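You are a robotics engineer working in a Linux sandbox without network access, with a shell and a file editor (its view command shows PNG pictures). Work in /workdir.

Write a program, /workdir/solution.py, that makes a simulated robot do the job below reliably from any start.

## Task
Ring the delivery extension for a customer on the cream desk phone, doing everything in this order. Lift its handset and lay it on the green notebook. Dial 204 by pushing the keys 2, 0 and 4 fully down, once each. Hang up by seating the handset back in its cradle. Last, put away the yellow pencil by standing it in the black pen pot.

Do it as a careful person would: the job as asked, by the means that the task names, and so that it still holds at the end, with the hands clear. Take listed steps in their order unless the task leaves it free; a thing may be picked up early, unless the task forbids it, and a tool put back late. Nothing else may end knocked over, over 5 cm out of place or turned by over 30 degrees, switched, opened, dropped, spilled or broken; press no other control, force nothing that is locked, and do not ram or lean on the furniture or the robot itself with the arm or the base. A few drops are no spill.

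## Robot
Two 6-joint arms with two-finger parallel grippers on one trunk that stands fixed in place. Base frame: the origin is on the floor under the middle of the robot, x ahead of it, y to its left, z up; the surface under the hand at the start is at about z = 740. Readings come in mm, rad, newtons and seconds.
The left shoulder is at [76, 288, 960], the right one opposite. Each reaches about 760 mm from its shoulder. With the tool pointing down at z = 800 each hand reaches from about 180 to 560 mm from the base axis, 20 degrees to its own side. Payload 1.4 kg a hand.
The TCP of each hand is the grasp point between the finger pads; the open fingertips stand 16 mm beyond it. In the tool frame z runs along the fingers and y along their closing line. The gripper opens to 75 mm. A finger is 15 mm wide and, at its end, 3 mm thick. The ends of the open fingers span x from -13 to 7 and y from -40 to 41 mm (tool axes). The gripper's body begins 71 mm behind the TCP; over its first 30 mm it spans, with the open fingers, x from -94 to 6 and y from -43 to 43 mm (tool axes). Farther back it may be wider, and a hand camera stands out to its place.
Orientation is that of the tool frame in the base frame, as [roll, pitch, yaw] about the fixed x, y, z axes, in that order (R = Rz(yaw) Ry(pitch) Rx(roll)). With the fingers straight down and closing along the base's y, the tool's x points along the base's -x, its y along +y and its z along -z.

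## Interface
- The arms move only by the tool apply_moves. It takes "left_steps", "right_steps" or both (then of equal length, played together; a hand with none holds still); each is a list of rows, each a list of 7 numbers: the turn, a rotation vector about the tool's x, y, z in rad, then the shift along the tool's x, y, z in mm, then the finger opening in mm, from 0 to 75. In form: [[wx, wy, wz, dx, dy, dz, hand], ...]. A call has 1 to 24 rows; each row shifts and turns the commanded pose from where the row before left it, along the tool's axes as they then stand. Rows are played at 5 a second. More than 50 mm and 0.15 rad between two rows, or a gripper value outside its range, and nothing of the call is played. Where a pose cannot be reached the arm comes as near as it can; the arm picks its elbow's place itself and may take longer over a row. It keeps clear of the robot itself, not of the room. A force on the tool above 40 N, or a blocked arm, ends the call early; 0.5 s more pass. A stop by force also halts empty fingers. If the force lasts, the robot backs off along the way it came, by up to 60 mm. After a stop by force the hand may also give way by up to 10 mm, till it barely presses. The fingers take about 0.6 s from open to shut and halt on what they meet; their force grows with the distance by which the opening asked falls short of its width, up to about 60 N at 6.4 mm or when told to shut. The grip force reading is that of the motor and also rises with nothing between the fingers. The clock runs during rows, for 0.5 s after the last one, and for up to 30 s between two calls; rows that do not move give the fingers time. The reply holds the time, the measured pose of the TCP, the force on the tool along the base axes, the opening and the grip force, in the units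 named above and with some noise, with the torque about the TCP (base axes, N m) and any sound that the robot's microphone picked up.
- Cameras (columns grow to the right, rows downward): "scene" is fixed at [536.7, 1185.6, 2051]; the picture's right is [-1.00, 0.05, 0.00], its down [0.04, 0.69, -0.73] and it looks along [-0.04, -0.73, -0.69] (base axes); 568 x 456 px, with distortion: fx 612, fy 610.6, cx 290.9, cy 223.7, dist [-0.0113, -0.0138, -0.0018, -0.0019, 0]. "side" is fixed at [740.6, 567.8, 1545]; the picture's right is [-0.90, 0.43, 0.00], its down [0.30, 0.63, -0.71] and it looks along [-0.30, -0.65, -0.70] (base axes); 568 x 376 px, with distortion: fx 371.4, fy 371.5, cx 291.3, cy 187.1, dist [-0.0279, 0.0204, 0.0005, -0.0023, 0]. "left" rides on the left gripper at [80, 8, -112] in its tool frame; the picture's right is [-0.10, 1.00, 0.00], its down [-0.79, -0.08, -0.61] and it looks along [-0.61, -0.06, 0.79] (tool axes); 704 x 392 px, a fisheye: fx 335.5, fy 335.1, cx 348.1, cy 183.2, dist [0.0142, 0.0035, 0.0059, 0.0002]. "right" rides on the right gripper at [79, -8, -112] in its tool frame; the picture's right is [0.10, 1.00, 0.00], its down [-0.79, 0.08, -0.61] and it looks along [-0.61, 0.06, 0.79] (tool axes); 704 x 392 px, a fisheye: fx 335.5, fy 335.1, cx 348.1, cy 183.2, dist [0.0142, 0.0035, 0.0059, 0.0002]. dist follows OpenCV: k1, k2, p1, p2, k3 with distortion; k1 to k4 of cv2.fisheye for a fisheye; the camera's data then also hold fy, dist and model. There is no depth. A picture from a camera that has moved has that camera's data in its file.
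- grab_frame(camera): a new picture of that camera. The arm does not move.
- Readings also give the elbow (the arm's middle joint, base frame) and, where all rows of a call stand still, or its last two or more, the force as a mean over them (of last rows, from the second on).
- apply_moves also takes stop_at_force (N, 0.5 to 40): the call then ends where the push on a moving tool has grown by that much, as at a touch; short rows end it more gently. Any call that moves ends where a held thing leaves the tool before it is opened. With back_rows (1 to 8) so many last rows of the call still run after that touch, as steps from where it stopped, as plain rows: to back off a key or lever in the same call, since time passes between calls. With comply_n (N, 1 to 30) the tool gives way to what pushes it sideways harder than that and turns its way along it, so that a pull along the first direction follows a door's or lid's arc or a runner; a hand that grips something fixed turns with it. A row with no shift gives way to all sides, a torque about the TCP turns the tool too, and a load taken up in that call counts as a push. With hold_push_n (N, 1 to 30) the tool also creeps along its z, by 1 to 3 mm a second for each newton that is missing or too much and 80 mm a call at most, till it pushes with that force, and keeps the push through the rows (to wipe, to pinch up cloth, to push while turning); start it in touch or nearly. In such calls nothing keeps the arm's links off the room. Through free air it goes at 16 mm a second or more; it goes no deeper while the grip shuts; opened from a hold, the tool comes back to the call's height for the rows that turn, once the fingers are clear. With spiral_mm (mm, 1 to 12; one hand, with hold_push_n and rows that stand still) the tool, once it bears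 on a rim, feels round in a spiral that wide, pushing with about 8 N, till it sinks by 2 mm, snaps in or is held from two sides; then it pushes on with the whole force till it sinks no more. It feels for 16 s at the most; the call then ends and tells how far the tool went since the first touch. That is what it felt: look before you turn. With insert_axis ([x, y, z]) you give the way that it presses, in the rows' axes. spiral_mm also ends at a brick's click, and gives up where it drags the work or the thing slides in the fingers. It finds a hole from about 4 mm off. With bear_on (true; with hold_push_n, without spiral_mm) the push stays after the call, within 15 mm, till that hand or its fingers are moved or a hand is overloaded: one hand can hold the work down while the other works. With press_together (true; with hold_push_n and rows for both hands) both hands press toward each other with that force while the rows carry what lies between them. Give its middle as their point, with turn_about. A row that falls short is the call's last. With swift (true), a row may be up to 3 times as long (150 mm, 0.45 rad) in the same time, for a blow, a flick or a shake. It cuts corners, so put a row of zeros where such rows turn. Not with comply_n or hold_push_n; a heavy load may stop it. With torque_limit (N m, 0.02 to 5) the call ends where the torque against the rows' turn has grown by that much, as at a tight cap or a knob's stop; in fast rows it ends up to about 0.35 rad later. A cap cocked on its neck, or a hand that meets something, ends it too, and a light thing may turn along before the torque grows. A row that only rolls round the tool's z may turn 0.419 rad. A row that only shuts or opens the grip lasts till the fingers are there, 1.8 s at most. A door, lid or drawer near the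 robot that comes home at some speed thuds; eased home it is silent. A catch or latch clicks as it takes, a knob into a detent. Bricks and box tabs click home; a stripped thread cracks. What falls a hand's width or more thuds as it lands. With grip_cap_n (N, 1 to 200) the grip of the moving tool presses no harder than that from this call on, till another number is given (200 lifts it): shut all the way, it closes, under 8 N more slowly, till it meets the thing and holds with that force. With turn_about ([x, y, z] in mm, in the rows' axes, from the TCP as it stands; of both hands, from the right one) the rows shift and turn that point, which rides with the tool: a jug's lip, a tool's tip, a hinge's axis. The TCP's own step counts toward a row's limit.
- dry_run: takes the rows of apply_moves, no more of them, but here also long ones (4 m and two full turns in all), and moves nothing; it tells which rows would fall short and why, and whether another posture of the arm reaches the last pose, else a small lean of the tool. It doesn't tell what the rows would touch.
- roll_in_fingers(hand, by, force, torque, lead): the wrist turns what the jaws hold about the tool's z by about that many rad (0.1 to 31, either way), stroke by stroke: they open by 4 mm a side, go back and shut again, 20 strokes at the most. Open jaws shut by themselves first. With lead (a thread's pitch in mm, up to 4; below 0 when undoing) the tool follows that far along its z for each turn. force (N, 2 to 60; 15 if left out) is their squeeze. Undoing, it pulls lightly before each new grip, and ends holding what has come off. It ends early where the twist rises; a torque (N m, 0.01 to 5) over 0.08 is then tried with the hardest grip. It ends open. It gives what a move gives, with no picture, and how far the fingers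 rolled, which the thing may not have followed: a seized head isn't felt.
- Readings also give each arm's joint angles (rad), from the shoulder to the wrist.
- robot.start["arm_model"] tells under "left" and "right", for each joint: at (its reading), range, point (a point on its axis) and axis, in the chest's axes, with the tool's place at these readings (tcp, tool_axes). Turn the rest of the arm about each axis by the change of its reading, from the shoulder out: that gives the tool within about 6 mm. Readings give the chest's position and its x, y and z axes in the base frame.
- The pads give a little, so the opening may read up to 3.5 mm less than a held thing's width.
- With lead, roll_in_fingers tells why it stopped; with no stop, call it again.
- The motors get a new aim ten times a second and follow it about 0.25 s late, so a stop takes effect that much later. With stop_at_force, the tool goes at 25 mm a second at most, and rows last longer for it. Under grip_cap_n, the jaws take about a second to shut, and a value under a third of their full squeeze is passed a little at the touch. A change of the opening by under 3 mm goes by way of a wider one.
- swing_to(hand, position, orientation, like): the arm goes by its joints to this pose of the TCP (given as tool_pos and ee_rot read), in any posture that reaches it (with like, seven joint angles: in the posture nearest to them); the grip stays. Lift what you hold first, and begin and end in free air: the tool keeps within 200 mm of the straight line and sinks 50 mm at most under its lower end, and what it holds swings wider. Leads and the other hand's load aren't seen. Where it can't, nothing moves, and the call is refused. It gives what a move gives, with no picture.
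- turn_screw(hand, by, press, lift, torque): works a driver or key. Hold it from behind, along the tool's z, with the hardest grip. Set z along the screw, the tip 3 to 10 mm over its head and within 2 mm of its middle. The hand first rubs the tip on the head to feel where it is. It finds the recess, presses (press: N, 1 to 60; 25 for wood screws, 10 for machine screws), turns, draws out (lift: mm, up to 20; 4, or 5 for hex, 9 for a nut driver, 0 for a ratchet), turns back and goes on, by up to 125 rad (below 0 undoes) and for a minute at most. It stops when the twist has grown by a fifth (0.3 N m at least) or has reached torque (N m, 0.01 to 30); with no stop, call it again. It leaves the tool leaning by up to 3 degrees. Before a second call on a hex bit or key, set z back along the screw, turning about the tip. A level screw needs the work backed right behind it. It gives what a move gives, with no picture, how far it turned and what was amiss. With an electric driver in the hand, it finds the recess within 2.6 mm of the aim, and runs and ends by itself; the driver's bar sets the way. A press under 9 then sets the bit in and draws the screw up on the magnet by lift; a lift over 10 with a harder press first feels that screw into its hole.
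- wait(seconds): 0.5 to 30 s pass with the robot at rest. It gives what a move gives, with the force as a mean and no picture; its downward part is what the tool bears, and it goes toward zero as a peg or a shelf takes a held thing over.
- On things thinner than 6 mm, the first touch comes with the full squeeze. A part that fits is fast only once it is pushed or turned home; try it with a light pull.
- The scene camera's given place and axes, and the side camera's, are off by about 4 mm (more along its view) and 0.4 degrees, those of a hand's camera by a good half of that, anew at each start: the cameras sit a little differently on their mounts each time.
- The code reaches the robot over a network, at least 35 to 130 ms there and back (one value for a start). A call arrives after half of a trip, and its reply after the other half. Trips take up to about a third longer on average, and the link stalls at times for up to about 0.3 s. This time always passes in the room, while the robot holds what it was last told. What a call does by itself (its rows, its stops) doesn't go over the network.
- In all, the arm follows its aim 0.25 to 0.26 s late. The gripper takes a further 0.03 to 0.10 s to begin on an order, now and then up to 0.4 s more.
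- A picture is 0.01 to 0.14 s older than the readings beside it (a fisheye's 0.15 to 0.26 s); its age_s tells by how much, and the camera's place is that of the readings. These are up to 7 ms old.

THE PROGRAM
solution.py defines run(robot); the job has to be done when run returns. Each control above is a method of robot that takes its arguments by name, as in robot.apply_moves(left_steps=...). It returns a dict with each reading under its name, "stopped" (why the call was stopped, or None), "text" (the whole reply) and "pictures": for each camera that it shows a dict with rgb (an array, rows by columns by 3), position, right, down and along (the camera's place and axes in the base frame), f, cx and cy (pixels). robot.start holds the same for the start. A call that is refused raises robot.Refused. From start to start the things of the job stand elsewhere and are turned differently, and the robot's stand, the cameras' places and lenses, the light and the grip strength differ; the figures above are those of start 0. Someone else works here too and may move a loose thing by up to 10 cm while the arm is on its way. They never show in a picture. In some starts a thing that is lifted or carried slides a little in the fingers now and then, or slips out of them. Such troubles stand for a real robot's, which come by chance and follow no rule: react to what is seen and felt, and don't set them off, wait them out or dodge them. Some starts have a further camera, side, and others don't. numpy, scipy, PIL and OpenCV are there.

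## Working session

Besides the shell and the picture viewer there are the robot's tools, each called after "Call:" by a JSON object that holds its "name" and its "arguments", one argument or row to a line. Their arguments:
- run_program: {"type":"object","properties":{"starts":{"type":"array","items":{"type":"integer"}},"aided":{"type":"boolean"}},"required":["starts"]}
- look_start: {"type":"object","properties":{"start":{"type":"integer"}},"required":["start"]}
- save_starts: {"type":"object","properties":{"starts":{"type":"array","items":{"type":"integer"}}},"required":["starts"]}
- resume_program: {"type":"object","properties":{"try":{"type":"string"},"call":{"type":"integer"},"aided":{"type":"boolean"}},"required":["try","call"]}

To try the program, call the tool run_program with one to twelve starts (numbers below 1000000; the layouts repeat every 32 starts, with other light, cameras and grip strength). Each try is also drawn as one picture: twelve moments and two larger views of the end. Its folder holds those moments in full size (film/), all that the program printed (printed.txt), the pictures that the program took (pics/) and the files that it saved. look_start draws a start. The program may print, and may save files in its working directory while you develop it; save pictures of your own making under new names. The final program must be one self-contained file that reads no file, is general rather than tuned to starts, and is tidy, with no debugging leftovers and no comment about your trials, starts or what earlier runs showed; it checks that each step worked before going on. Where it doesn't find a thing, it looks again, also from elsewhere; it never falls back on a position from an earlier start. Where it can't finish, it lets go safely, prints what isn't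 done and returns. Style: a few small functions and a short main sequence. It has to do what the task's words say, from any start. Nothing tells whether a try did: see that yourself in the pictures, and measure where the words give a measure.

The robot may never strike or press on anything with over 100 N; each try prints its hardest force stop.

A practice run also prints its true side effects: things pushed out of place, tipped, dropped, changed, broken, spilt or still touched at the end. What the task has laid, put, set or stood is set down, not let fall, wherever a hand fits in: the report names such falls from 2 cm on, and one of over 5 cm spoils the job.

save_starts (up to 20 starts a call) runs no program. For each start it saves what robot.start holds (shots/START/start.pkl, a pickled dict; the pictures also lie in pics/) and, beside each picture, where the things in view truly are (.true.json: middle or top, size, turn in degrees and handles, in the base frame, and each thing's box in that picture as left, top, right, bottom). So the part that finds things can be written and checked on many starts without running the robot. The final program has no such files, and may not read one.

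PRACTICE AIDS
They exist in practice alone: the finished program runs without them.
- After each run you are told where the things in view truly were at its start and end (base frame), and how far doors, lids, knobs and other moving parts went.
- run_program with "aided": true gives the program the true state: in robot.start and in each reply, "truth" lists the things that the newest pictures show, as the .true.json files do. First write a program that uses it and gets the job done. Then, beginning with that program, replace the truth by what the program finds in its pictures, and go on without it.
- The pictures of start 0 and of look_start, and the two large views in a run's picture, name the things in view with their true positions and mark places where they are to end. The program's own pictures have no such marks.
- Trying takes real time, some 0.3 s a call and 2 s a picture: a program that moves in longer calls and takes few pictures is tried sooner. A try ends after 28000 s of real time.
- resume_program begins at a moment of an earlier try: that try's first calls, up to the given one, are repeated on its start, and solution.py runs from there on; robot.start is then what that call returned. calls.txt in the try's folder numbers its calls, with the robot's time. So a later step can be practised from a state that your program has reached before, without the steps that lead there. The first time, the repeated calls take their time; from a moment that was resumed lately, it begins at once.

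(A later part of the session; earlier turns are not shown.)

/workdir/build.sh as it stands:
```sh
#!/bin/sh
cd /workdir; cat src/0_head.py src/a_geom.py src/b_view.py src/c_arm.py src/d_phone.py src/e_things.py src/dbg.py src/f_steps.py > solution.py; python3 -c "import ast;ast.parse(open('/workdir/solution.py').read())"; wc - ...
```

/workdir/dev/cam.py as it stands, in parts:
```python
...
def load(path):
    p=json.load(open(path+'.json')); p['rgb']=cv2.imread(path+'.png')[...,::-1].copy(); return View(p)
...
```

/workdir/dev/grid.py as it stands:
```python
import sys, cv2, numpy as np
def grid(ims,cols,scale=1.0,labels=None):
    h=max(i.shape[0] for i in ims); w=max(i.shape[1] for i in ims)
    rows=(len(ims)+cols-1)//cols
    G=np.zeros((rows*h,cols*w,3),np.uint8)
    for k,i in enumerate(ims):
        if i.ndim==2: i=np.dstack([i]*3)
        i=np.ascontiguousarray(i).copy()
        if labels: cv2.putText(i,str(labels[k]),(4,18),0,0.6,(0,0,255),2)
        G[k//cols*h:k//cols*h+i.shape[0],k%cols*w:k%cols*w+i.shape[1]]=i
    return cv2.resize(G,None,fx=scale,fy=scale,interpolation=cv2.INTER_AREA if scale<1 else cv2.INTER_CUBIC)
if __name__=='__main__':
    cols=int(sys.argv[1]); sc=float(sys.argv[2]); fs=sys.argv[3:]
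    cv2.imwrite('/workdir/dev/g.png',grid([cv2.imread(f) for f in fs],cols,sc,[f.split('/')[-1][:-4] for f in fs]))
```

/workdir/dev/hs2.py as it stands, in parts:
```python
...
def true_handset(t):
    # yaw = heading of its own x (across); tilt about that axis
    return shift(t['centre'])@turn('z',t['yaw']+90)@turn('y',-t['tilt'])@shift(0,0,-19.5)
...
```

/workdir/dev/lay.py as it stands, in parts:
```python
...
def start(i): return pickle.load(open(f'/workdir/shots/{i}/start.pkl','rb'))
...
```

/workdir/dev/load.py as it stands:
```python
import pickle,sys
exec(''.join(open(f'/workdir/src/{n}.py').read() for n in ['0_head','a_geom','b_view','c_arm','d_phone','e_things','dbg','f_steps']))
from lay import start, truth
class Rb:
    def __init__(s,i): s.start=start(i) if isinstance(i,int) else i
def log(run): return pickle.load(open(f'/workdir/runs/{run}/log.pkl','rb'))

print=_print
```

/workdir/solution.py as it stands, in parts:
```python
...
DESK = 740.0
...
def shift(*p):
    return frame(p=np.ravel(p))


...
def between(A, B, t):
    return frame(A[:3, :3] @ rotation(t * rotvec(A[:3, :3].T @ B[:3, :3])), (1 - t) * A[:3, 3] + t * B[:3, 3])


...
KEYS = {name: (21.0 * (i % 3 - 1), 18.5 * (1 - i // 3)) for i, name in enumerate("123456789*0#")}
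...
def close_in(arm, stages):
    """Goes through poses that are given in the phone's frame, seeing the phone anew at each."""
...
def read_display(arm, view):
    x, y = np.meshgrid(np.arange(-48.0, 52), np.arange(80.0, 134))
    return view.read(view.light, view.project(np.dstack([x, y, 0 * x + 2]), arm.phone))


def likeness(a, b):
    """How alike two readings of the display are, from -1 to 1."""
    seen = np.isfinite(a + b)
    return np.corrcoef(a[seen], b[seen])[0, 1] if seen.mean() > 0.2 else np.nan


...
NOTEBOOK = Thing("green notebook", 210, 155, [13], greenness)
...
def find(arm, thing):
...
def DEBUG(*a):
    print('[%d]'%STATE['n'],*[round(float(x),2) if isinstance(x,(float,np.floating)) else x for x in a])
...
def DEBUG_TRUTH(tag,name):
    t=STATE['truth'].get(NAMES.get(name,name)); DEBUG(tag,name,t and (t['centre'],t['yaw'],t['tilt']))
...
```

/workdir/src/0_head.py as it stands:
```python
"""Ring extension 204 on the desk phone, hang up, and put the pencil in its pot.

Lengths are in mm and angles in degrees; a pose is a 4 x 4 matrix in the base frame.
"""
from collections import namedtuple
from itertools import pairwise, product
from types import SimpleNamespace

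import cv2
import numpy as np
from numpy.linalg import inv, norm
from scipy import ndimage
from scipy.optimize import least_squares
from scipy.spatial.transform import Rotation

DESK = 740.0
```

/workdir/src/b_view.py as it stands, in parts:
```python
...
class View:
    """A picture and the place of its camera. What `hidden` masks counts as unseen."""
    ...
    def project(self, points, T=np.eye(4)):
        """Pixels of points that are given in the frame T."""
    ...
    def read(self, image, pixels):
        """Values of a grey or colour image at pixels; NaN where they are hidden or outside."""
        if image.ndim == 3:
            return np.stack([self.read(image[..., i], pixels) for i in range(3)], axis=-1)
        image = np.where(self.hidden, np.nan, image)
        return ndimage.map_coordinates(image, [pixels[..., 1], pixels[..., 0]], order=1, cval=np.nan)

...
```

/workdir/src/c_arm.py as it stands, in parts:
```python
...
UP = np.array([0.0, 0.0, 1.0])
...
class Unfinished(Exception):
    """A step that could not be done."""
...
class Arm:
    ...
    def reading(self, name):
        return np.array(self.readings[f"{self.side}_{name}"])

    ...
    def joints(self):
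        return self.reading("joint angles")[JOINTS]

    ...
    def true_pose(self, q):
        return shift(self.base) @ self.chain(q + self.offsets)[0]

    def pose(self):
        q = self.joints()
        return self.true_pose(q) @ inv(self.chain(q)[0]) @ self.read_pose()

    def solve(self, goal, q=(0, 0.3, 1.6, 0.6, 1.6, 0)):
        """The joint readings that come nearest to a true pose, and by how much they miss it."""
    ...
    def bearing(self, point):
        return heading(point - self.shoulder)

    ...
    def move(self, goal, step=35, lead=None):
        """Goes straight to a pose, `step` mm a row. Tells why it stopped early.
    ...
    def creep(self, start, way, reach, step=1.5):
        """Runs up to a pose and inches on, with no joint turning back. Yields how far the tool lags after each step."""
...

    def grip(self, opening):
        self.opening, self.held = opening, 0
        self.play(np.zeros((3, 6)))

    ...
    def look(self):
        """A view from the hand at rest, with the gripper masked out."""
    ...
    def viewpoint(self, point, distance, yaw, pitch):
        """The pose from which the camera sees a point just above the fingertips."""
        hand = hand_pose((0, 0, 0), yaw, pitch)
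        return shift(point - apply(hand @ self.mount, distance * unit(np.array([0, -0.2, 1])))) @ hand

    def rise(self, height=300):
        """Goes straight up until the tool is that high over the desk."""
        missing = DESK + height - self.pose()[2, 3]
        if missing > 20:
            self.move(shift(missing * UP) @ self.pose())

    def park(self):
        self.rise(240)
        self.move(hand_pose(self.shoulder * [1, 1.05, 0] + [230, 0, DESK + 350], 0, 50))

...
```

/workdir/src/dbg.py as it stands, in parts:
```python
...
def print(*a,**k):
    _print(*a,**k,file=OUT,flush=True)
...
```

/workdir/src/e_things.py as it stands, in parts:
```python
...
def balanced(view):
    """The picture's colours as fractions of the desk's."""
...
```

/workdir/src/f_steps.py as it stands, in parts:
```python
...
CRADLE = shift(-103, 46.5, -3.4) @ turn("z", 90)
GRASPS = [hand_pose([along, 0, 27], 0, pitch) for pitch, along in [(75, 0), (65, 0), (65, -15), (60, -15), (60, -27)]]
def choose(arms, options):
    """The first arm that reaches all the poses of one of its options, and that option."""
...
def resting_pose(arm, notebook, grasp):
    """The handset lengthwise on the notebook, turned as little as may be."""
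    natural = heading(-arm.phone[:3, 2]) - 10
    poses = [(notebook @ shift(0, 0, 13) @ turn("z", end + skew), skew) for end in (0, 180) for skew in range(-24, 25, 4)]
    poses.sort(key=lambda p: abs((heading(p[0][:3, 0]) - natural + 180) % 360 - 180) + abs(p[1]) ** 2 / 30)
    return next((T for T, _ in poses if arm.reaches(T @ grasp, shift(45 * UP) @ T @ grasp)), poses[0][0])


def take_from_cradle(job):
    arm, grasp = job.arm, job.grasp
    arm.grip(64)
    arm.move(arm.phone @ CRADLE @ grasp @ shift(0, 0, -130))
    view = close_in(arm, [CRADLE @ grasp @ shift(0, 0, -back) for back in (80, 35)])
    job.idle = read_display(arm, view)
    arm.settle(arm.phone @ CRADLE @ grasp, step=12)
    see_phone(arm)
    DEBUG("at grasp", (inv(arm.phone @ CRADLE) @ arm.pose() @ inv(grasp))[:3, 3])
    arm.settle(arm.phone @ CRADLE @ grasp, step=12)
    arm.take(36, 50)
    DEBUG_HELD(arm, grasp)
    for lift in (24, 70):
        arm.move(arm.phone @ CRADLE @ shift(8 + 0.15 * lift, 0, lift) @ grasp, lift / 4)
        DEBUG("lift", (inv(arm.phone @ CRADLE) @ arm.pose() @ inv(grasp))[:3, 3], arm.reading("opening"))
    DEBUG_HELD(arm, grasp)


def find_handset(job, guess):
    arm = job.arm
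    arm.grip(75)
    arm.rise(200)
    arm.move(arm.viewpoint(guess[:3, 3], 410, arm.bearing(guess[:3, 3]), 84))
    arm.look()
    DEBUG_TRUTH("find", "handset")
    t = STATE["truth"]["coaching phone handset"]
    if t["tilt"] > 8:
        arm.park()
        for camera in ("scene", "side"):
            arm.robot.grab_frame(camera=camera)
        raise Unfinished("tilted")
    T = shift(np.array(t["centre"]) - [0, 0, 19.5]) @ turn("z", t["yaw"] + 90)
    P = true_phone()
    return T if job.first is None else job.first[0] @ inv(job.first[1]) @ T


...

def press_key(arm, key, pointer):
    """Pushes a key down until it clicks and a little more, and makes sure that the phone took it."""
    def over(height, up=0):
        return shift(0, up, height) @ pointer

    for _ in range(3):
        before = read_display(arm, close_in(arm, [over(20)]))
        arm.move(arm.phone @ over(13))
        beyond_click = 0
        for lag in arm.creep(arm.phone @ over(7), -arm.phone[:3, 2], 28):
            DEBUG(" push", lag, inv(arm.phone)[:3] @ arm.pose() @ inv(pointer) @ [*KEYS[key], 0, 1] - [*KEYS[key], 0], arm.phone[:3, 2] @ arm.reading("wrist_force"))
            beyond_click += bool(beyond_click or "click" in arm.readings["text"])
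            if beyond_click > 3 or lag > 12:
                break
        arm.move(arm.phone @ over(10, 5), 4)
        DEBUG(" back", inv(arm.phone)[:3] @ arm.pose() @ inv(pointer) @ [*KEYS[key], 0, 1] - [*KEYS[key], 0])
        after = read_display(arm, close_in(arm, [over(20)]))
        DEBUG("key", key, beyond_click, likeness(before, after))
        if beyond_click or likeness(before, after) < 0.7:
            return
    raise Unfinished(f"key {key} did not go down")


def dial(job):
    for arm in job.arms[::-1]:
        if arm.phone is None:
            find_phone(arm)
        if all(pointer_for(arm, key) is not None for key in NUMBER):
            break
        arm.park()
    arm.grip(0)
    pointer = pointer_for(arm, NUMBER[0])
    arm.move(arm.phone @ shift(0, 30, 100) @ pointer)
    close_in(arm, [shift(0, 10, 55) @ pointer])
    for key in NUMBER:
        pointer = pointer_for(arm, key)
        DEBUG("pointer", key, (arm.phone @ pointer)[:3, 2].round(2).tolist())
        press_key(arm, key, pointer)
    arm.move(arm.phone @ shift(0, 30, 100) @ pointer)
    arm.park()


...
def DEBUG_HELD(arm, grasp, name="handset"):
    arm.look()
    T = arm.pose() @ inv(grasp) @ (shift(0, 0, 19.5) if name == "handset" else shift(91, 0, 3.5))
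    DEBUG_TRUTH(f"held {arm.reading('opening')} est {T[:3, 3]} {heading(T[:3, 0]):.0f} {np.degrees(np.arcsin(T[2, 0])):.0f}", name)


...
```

```bash
cd /workdir/dev; cat vw.py; cat hs2.py | head -30; cat hs4.py; python3 vw.py 2 1 012_start15:52,70,88,106 012_start5:62,78
```

```text
exec(open('load.py').read())
from grid import grid
ims=[];lab=[]
cols,sc=int(sys.argv[1]),float(sys.argv[2])
for a in sys.argv[3:]:
    run,ns=a.split(':'); L=log(run)
    for n in map(int,ns.split(',')):
        v=min(L['views'],key=lambda v:abs(v['n']-n)); ims.append(v['picture']['rgb'][...,::-1]); lab.append(f"{run[9:]}:{v['n']}")
cv2.imwrite('g.png',grid(ims,cols,sc,lab))
exec(open('load.py').read())
from grid import grid
import glob
def true_handset(t):
    # yaw = heading of its own x (across); tilt about that axis
    return shift(t['centre'])@turn('z',t['yaw']+90)@turn('y',-t['tilt'])@shift(0,0,-19.5)
if __name__=='__main__':
  ims=[]
  for run,n in (('010_start26',66),('010_start5',68),('010_start17',68),('010_start17',73),('010_start8',8),('010_start15',8)):
    L=log(run); v=min(L['views'],key=lambda v:abs(v['n']-n)); V=View(v['picture'],v['pose'])
    T=true_handset(v['truth']['coaching phone handset'])
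    B=np.array(list(product((-98,98),(-24,24),(0,39)))); px=V.project(B,T); c=px.mean(0); r=110
    M=np.array([[2.5,0,-2.5*(c[0]-r)],[0,2.5,-2.5*(c[1]-r*.8)]]); im=cv2.warpAffine(v['picture']['rgb'][...,::-1],M,(550,440),flags=cv2.INTER_CUBIC)
    for p in px: cv2.circle(im,tuple(np.int32(M@np.r_[p,1])),2,(0,0,255),-1)
    ims.append(im)
  cv2.imwrite('g.png',grid(ims,3,1))
exec(open('hs2.py').read().split("if __name__")[0])
import re,time
def handset_outline(eye):
    """Each point of the outline is the upper or the lower edge of the handset, whichever the eye sees farther out."""
    pairs, normals = [], []
    for side in (1, -1):
        for x in np.linspace(-88, 88, 23):
            top = 38.5 - 13.6 * (x / 98) ** 2
            pairs.append([(x, side * 21.8, top), (x, side * 23.8, 7) if abs(x) > 58 else (x, side * 21.8, top - 10.7)])
            normals.append((0, side, 0))
        for y in np.linspace(-15, 15, 8):
            pairs.append([(side * 97.3, y, 28), (side * 97.3, y, 7)])
            normals.append((side, 0, 0))
    pairs, normals = np.array(pairs), np.array(normals)
    outward = np.arctan2(np.sum((pairs - eye) * normals[:, None], axis=2), eye[2] - pairs[..., 2])
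    return pairs[np.arange(len(pairs)), outward.argmax(axis=1)], normals, np.cross(normals, UP)
def fit_held(V,T0):
    img=np.sqrt(V.rgb)
    fits=[fit_edges(V,img,T0@shift(dx,0,27+dz)@turn('y',p)@shift(0,0,-27),handset_outline,(8,5,3,2),(.7,6,.7,12,1,6),1.0) for dx,dz,p in [(0,0,0),(12,0,0),(-12,0,0),(0,0,8),(0,0,-8),(0,-8,0)]]
    return max(fits,key=lambda f:f[1]),fits
if __name__=='__main__':
 for run in sorted(glob.glob('../runs/009*')+glob.glob('../runs/010*')):
    L=pickle.load(open(run+'/log.pkl','rb')); txt=open(run+'/debug.txt').read()
    held=[int(x) for x in re.findall(r'\[(\d+)\] held 41',txt)]
    q=re.search(r'at grasp',txt)
    for v in L['views']:
        if v['n'] in (held[0],held[2],held[5]):
            V=View(v['picture'],v['pose']); V.hidden=v['hidden']; Tt=true_handset(v['truth']['coaching phone handset'])
            if v['n']==held[0]:
                g=min(GRASPS,key=lambda g:sum(gap(v['phone']@CRADLE@g,v['tool'])))
            T0=v['tool']@inv(g); t=time.time(); (T,ag,seen),fits=fit_held(V,T0); t=time.time()-t
            def d(T): D=shift(0,0,-19.5)@inv(T0)@T@shift(0,0,19.5); return np.r_[D[:3,3],np.degrees(rotvec(D[:3,:3]))[1]]
            print(run[8:],v['n'],ag,seen,'fit',d(T),'truth',d(Tt),[int(f[1]) for f in fits],round(t,1))
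```

View /workdir/dev/g.png

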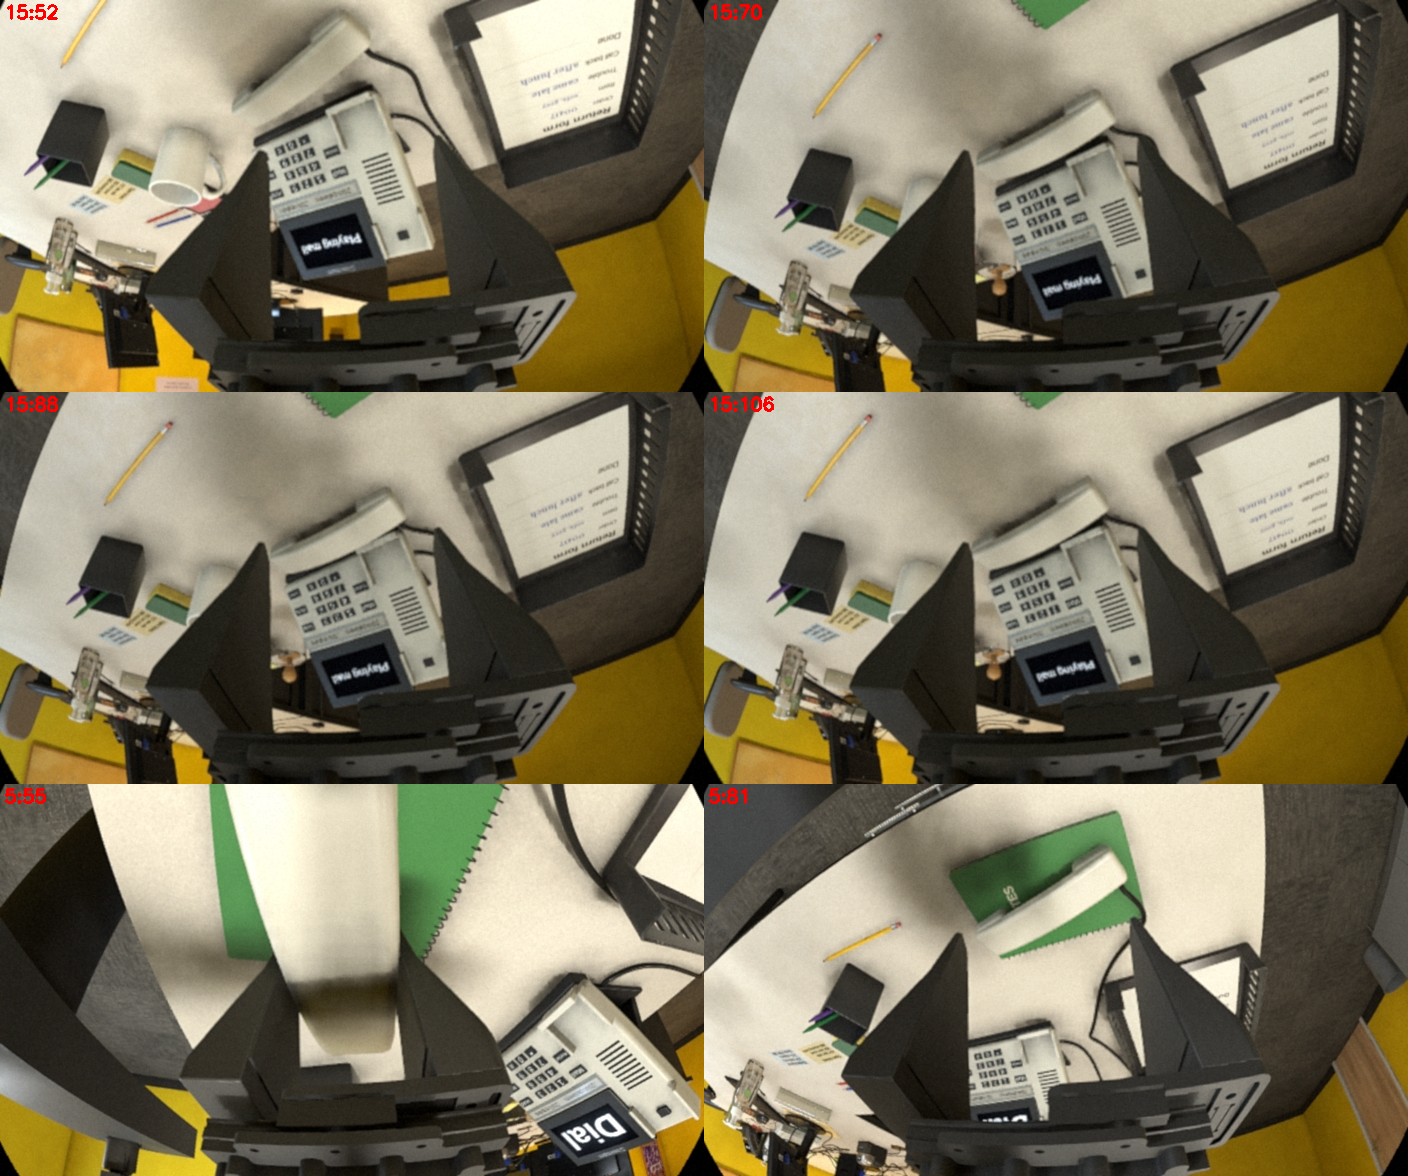

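```bash
cd /workdir/dev; cat > hs5.py <<'E'
exec(open('hs2.py').read().split("if __name__")[0])
import re
np.set_printoptions(precision=3)
ims=[]
for run in sorted(glob.glob('../runs/009*')+glob.glob('../runs/01*')):
    L=pickle.load(open(run+'/log.pkl','rb')); txt=open(run+'/debug.txt').read()
    ns=[int(x) for x in re.findall(r'\[(\d+)\] find handset',txt)][:1]
    for v in L['views']:
        if v['n'] in ns:
            V=View(v['picture'],v['pose']); V.hidden=v['hidden']; T=true_handset(v['truth']['coaching phone handset'])
            pts=np.array([(x,y,38.5-13.6*(x/98)**2) for x in range(-80,81,8) for y in (-8,0,8)])
            B=balanced(V); c=np.nanmedian(V.read(B,V.project(pts,T)),axis=0); raw=np.nanmedian(V.read(V.rgb,V.project(pts,T)),axis=0)
            print(run[8:],raw,c,c/c[1])
            S=cv2.GaussianBlur(B,(0,0),1.5); ch=(S[...,1]*1.5-S[...,2]*1.0-S[...,0]*.5)/(S[...,1]+.02)
            ims.append(np.uint8(np.clip(ch/0.1*200+50,0,255))[...,None].repeat(3,2)[:280,150:560])
cv2.imwrite('g.png',grid(ims,4,.8))
E
python3 hs5.py
```

```text
009_start0 [191.612 182.059 156.71 ] [0.876 0.893 0.882] [0.981 1.    0.989]
009_start4 [139.394 135.355 119.533] [0.813 0.83  0.82 ] [0.98  1.    0.988]
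010_start1 [158.199 152.946 131.693] [0.78  0.794 0.771] [0.983 1.    0.972]
010_start10 [229.044 210.044 181.209] [0.926 0.906 0.878] [1.023 1.    0.969]
010_start15 [178.227 170.655 148.398] [0.818 0.813 0.795] [1.006 1.    0.977]
010_start17 [254.497 253.49  221.645] [1.    0.997 0.93 ] [1.002 1.    0.932]
010_start26 [188.882 182.189 158.345] [0.942 0.948 0.929] [0.994 1.    0.98 ]
010_start3 [220.601 207.822 180.822] [0.98  0.998 0.996] [0.982 1.    0.998]
010_start5 [249.002 239.477 213.017] [0.986 0.985 0.983] [1.001 1.    0.998]
010_start8 [183.856 166.469 142.454] [0.832 0.816 0.781] [1.019 1.    0.957]
011_start1 [173.292 167.734 146.435] [0.796 0.809 0.798] [0.983 1.    0.986]
011_start15 [184.257 178.025 155.431] [0.855 0.859 0.839] [0.995 1.    0.976]
011_start26 [208.147 202.543 175.468] [0.936 0.948 0.929] [0.987 1.    0.98 ]
011_start5 [249.448 240.825 213.962] [0.986 0.985 0.982] [1.    1.    0.997]
012_start15 [188.736 180.342 155.512] [0.804 0.79  0.75 ] [1.017 1.    0.949]
012_start5 [230.808 223.755 198.179] [0.98  0.991 0.984] [0.989 1.    0.993]
```

View /workdir/dev/g.png

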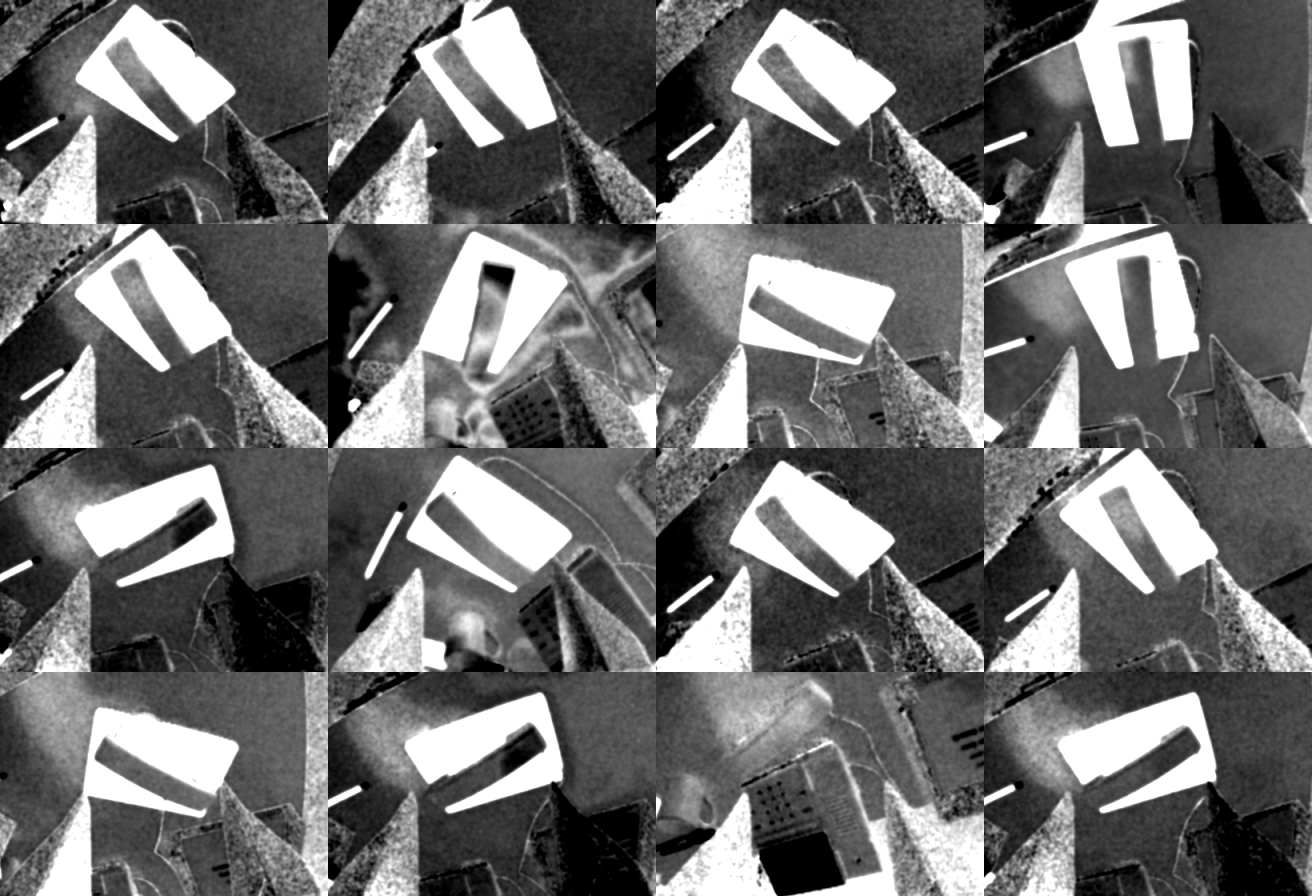

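```bash
cd /workdir; python3 - <<'E'
import re
s=open('src/c_arm.py').read()
s=s.replace('''    def grip(self, opening):''','''    def nod(self, angle):
        """Turns the shoulder alone, downward by that many rad."""
        self.move(self.true_pose(self.solve(self.pose(), self.joints())[0] + [0, angle, 0, 0, 0, 0]), lead=self.lead)

    def grip(self, opening):''')
open('src/c_arm.py','w').write(s)
s=open('src/f_steps.py').read()
a=s.index('def press_key'); b=s.index('def dial(job)')
s=s[:a]+'''def press_key(arm, key, pointer):
    """Pushes a key until it clicks, and makes sure that the phone took it.

    The shoulder alone pushes it home and lets it go: joints that slip in turn would let it bounce."""
    for _ in range(3):
        before = read_display(arm, close_in(arm, [shift(0, 0, 20) @ pointer]))
        arm.move(arm.phone @ shift(0, 0, 13) @ pointer)
        for lag in arm.creep(arm.phone @ shift(0, 0, 7) @ pointer, -arm.phone[:3, 2], 28, 1.2):
            DEBUG(" push", lag, inv(arm.phone)[:3] @ arm.pose() @ inv(pointer) @ [*KEYS[key], 0, 1] - [*KEYS[key], 0], arm.phone[:3, 2] @ arm.reading("wrist_force"))
            if "click" in arm.readings["text"] or lag > 9:
                break
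        clicked = "click" in arm.readings["text"]
        for angle in (0.025, -0.1):
            arm.nod(angle)
            DEBUG(" nod", inv(arm.phone)[:3] @ arm.pose() @ inv(pointer) @ [*KEYS[key], 0, 1] - [*KEYS[key], 0], arm.phone[:3, 2] @ arm.reading("wrist_force"))
        arm.move(arm.phone @ shift(0, 20, 32) @ pointer)
        after = read_display(arm, close_in(arm, [shift(0, 0, 20) @ pointer]))
        DEBUG("key", key, clicked, likeness(before, after))
        if clicked or likeness(before, after) < 0.7:
            return
    raise Unfinished(f"key {key} did not go down")


'''+s[b:]
a=s.index('    for lift in (24, 70):'); b=s.index('def find_handset')
s=s[:a]+'''    free = arm.phone @ CRADLE @ shift(10, 0, 10) @ grasp
    arm.move(free, 6)
    arm.move(shift(45 * UP) @ free, 12)
    DEBUG("lift", (inv(arm.phone @ CRADLE) @ arm.pose() @ inv(grasp))[:3, 3], arm.reading("opening"))
    DEBUG_HELD(arm, grasp)


'''+s[b:]
open('src/f_steps.py','w').write(s)
E
cat > dev/ex6.py <<'E'

def lay_handset(job):
    job.arm, job.grasp = choose(job.arms, lambda arm: [(g, [arm.phone @ CRADLE @ shift(0, 0, -4) @ g]) for g in GRASPS])
    arm,grasp=job.arm,job.grasp
    notebook = find(job.arm, NOTEBOOK)
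    f=[0,0.1,0.2,0.35,0.5,0.7,0.85][int(arm.robot.start['pictures']['scene']['f']*1000)%7]
    try:
        take_from_cradle(job)
        rest=resting_pose(arm,notebook,grasp)
        if f: arm.move(between(arm.pose(), shift(60*UP)@rest@grasp, f),25)
    except Dropped: DEBUG('DROPPED')
    DEBUG('release',f,arm.pose()[:3,3])
    arm.grip(75)
    arm.move(shift(60*UP)@arm.pose()@shift(0,0,-60))
    arm.rise(220)
    seat=arm.phone@CRADLE
    for p in (seat[:3,3],(seat[:3,3]+notebook[:3,3])/2*[1,1,0]+[0,0,DESK],None):
        if p is None: p=np.array(STATE['truth']['coaching phone handset']['centre'],float)
        arm.move(arm.viewpoint(p,410,arm.bearing(p),84 if p[2]<800 else 60)); arm.look(); DEBUG_TRUTH('find','handset')
    arm.park()
    for camera in ('scene','side'):
        if camera in arm.robot.start['pictures']: arm.robot.grab_frame(camera=camera)
    if STATE['truth']['coaching phone handset']['centre'][0]>520: raise Unfinished('experiment')
def hang_up(job): raise Unfinished('experiment')
E
./build.sh; cat dev/ex6.py >> solution.py
```

```text
1006 solution.py
```

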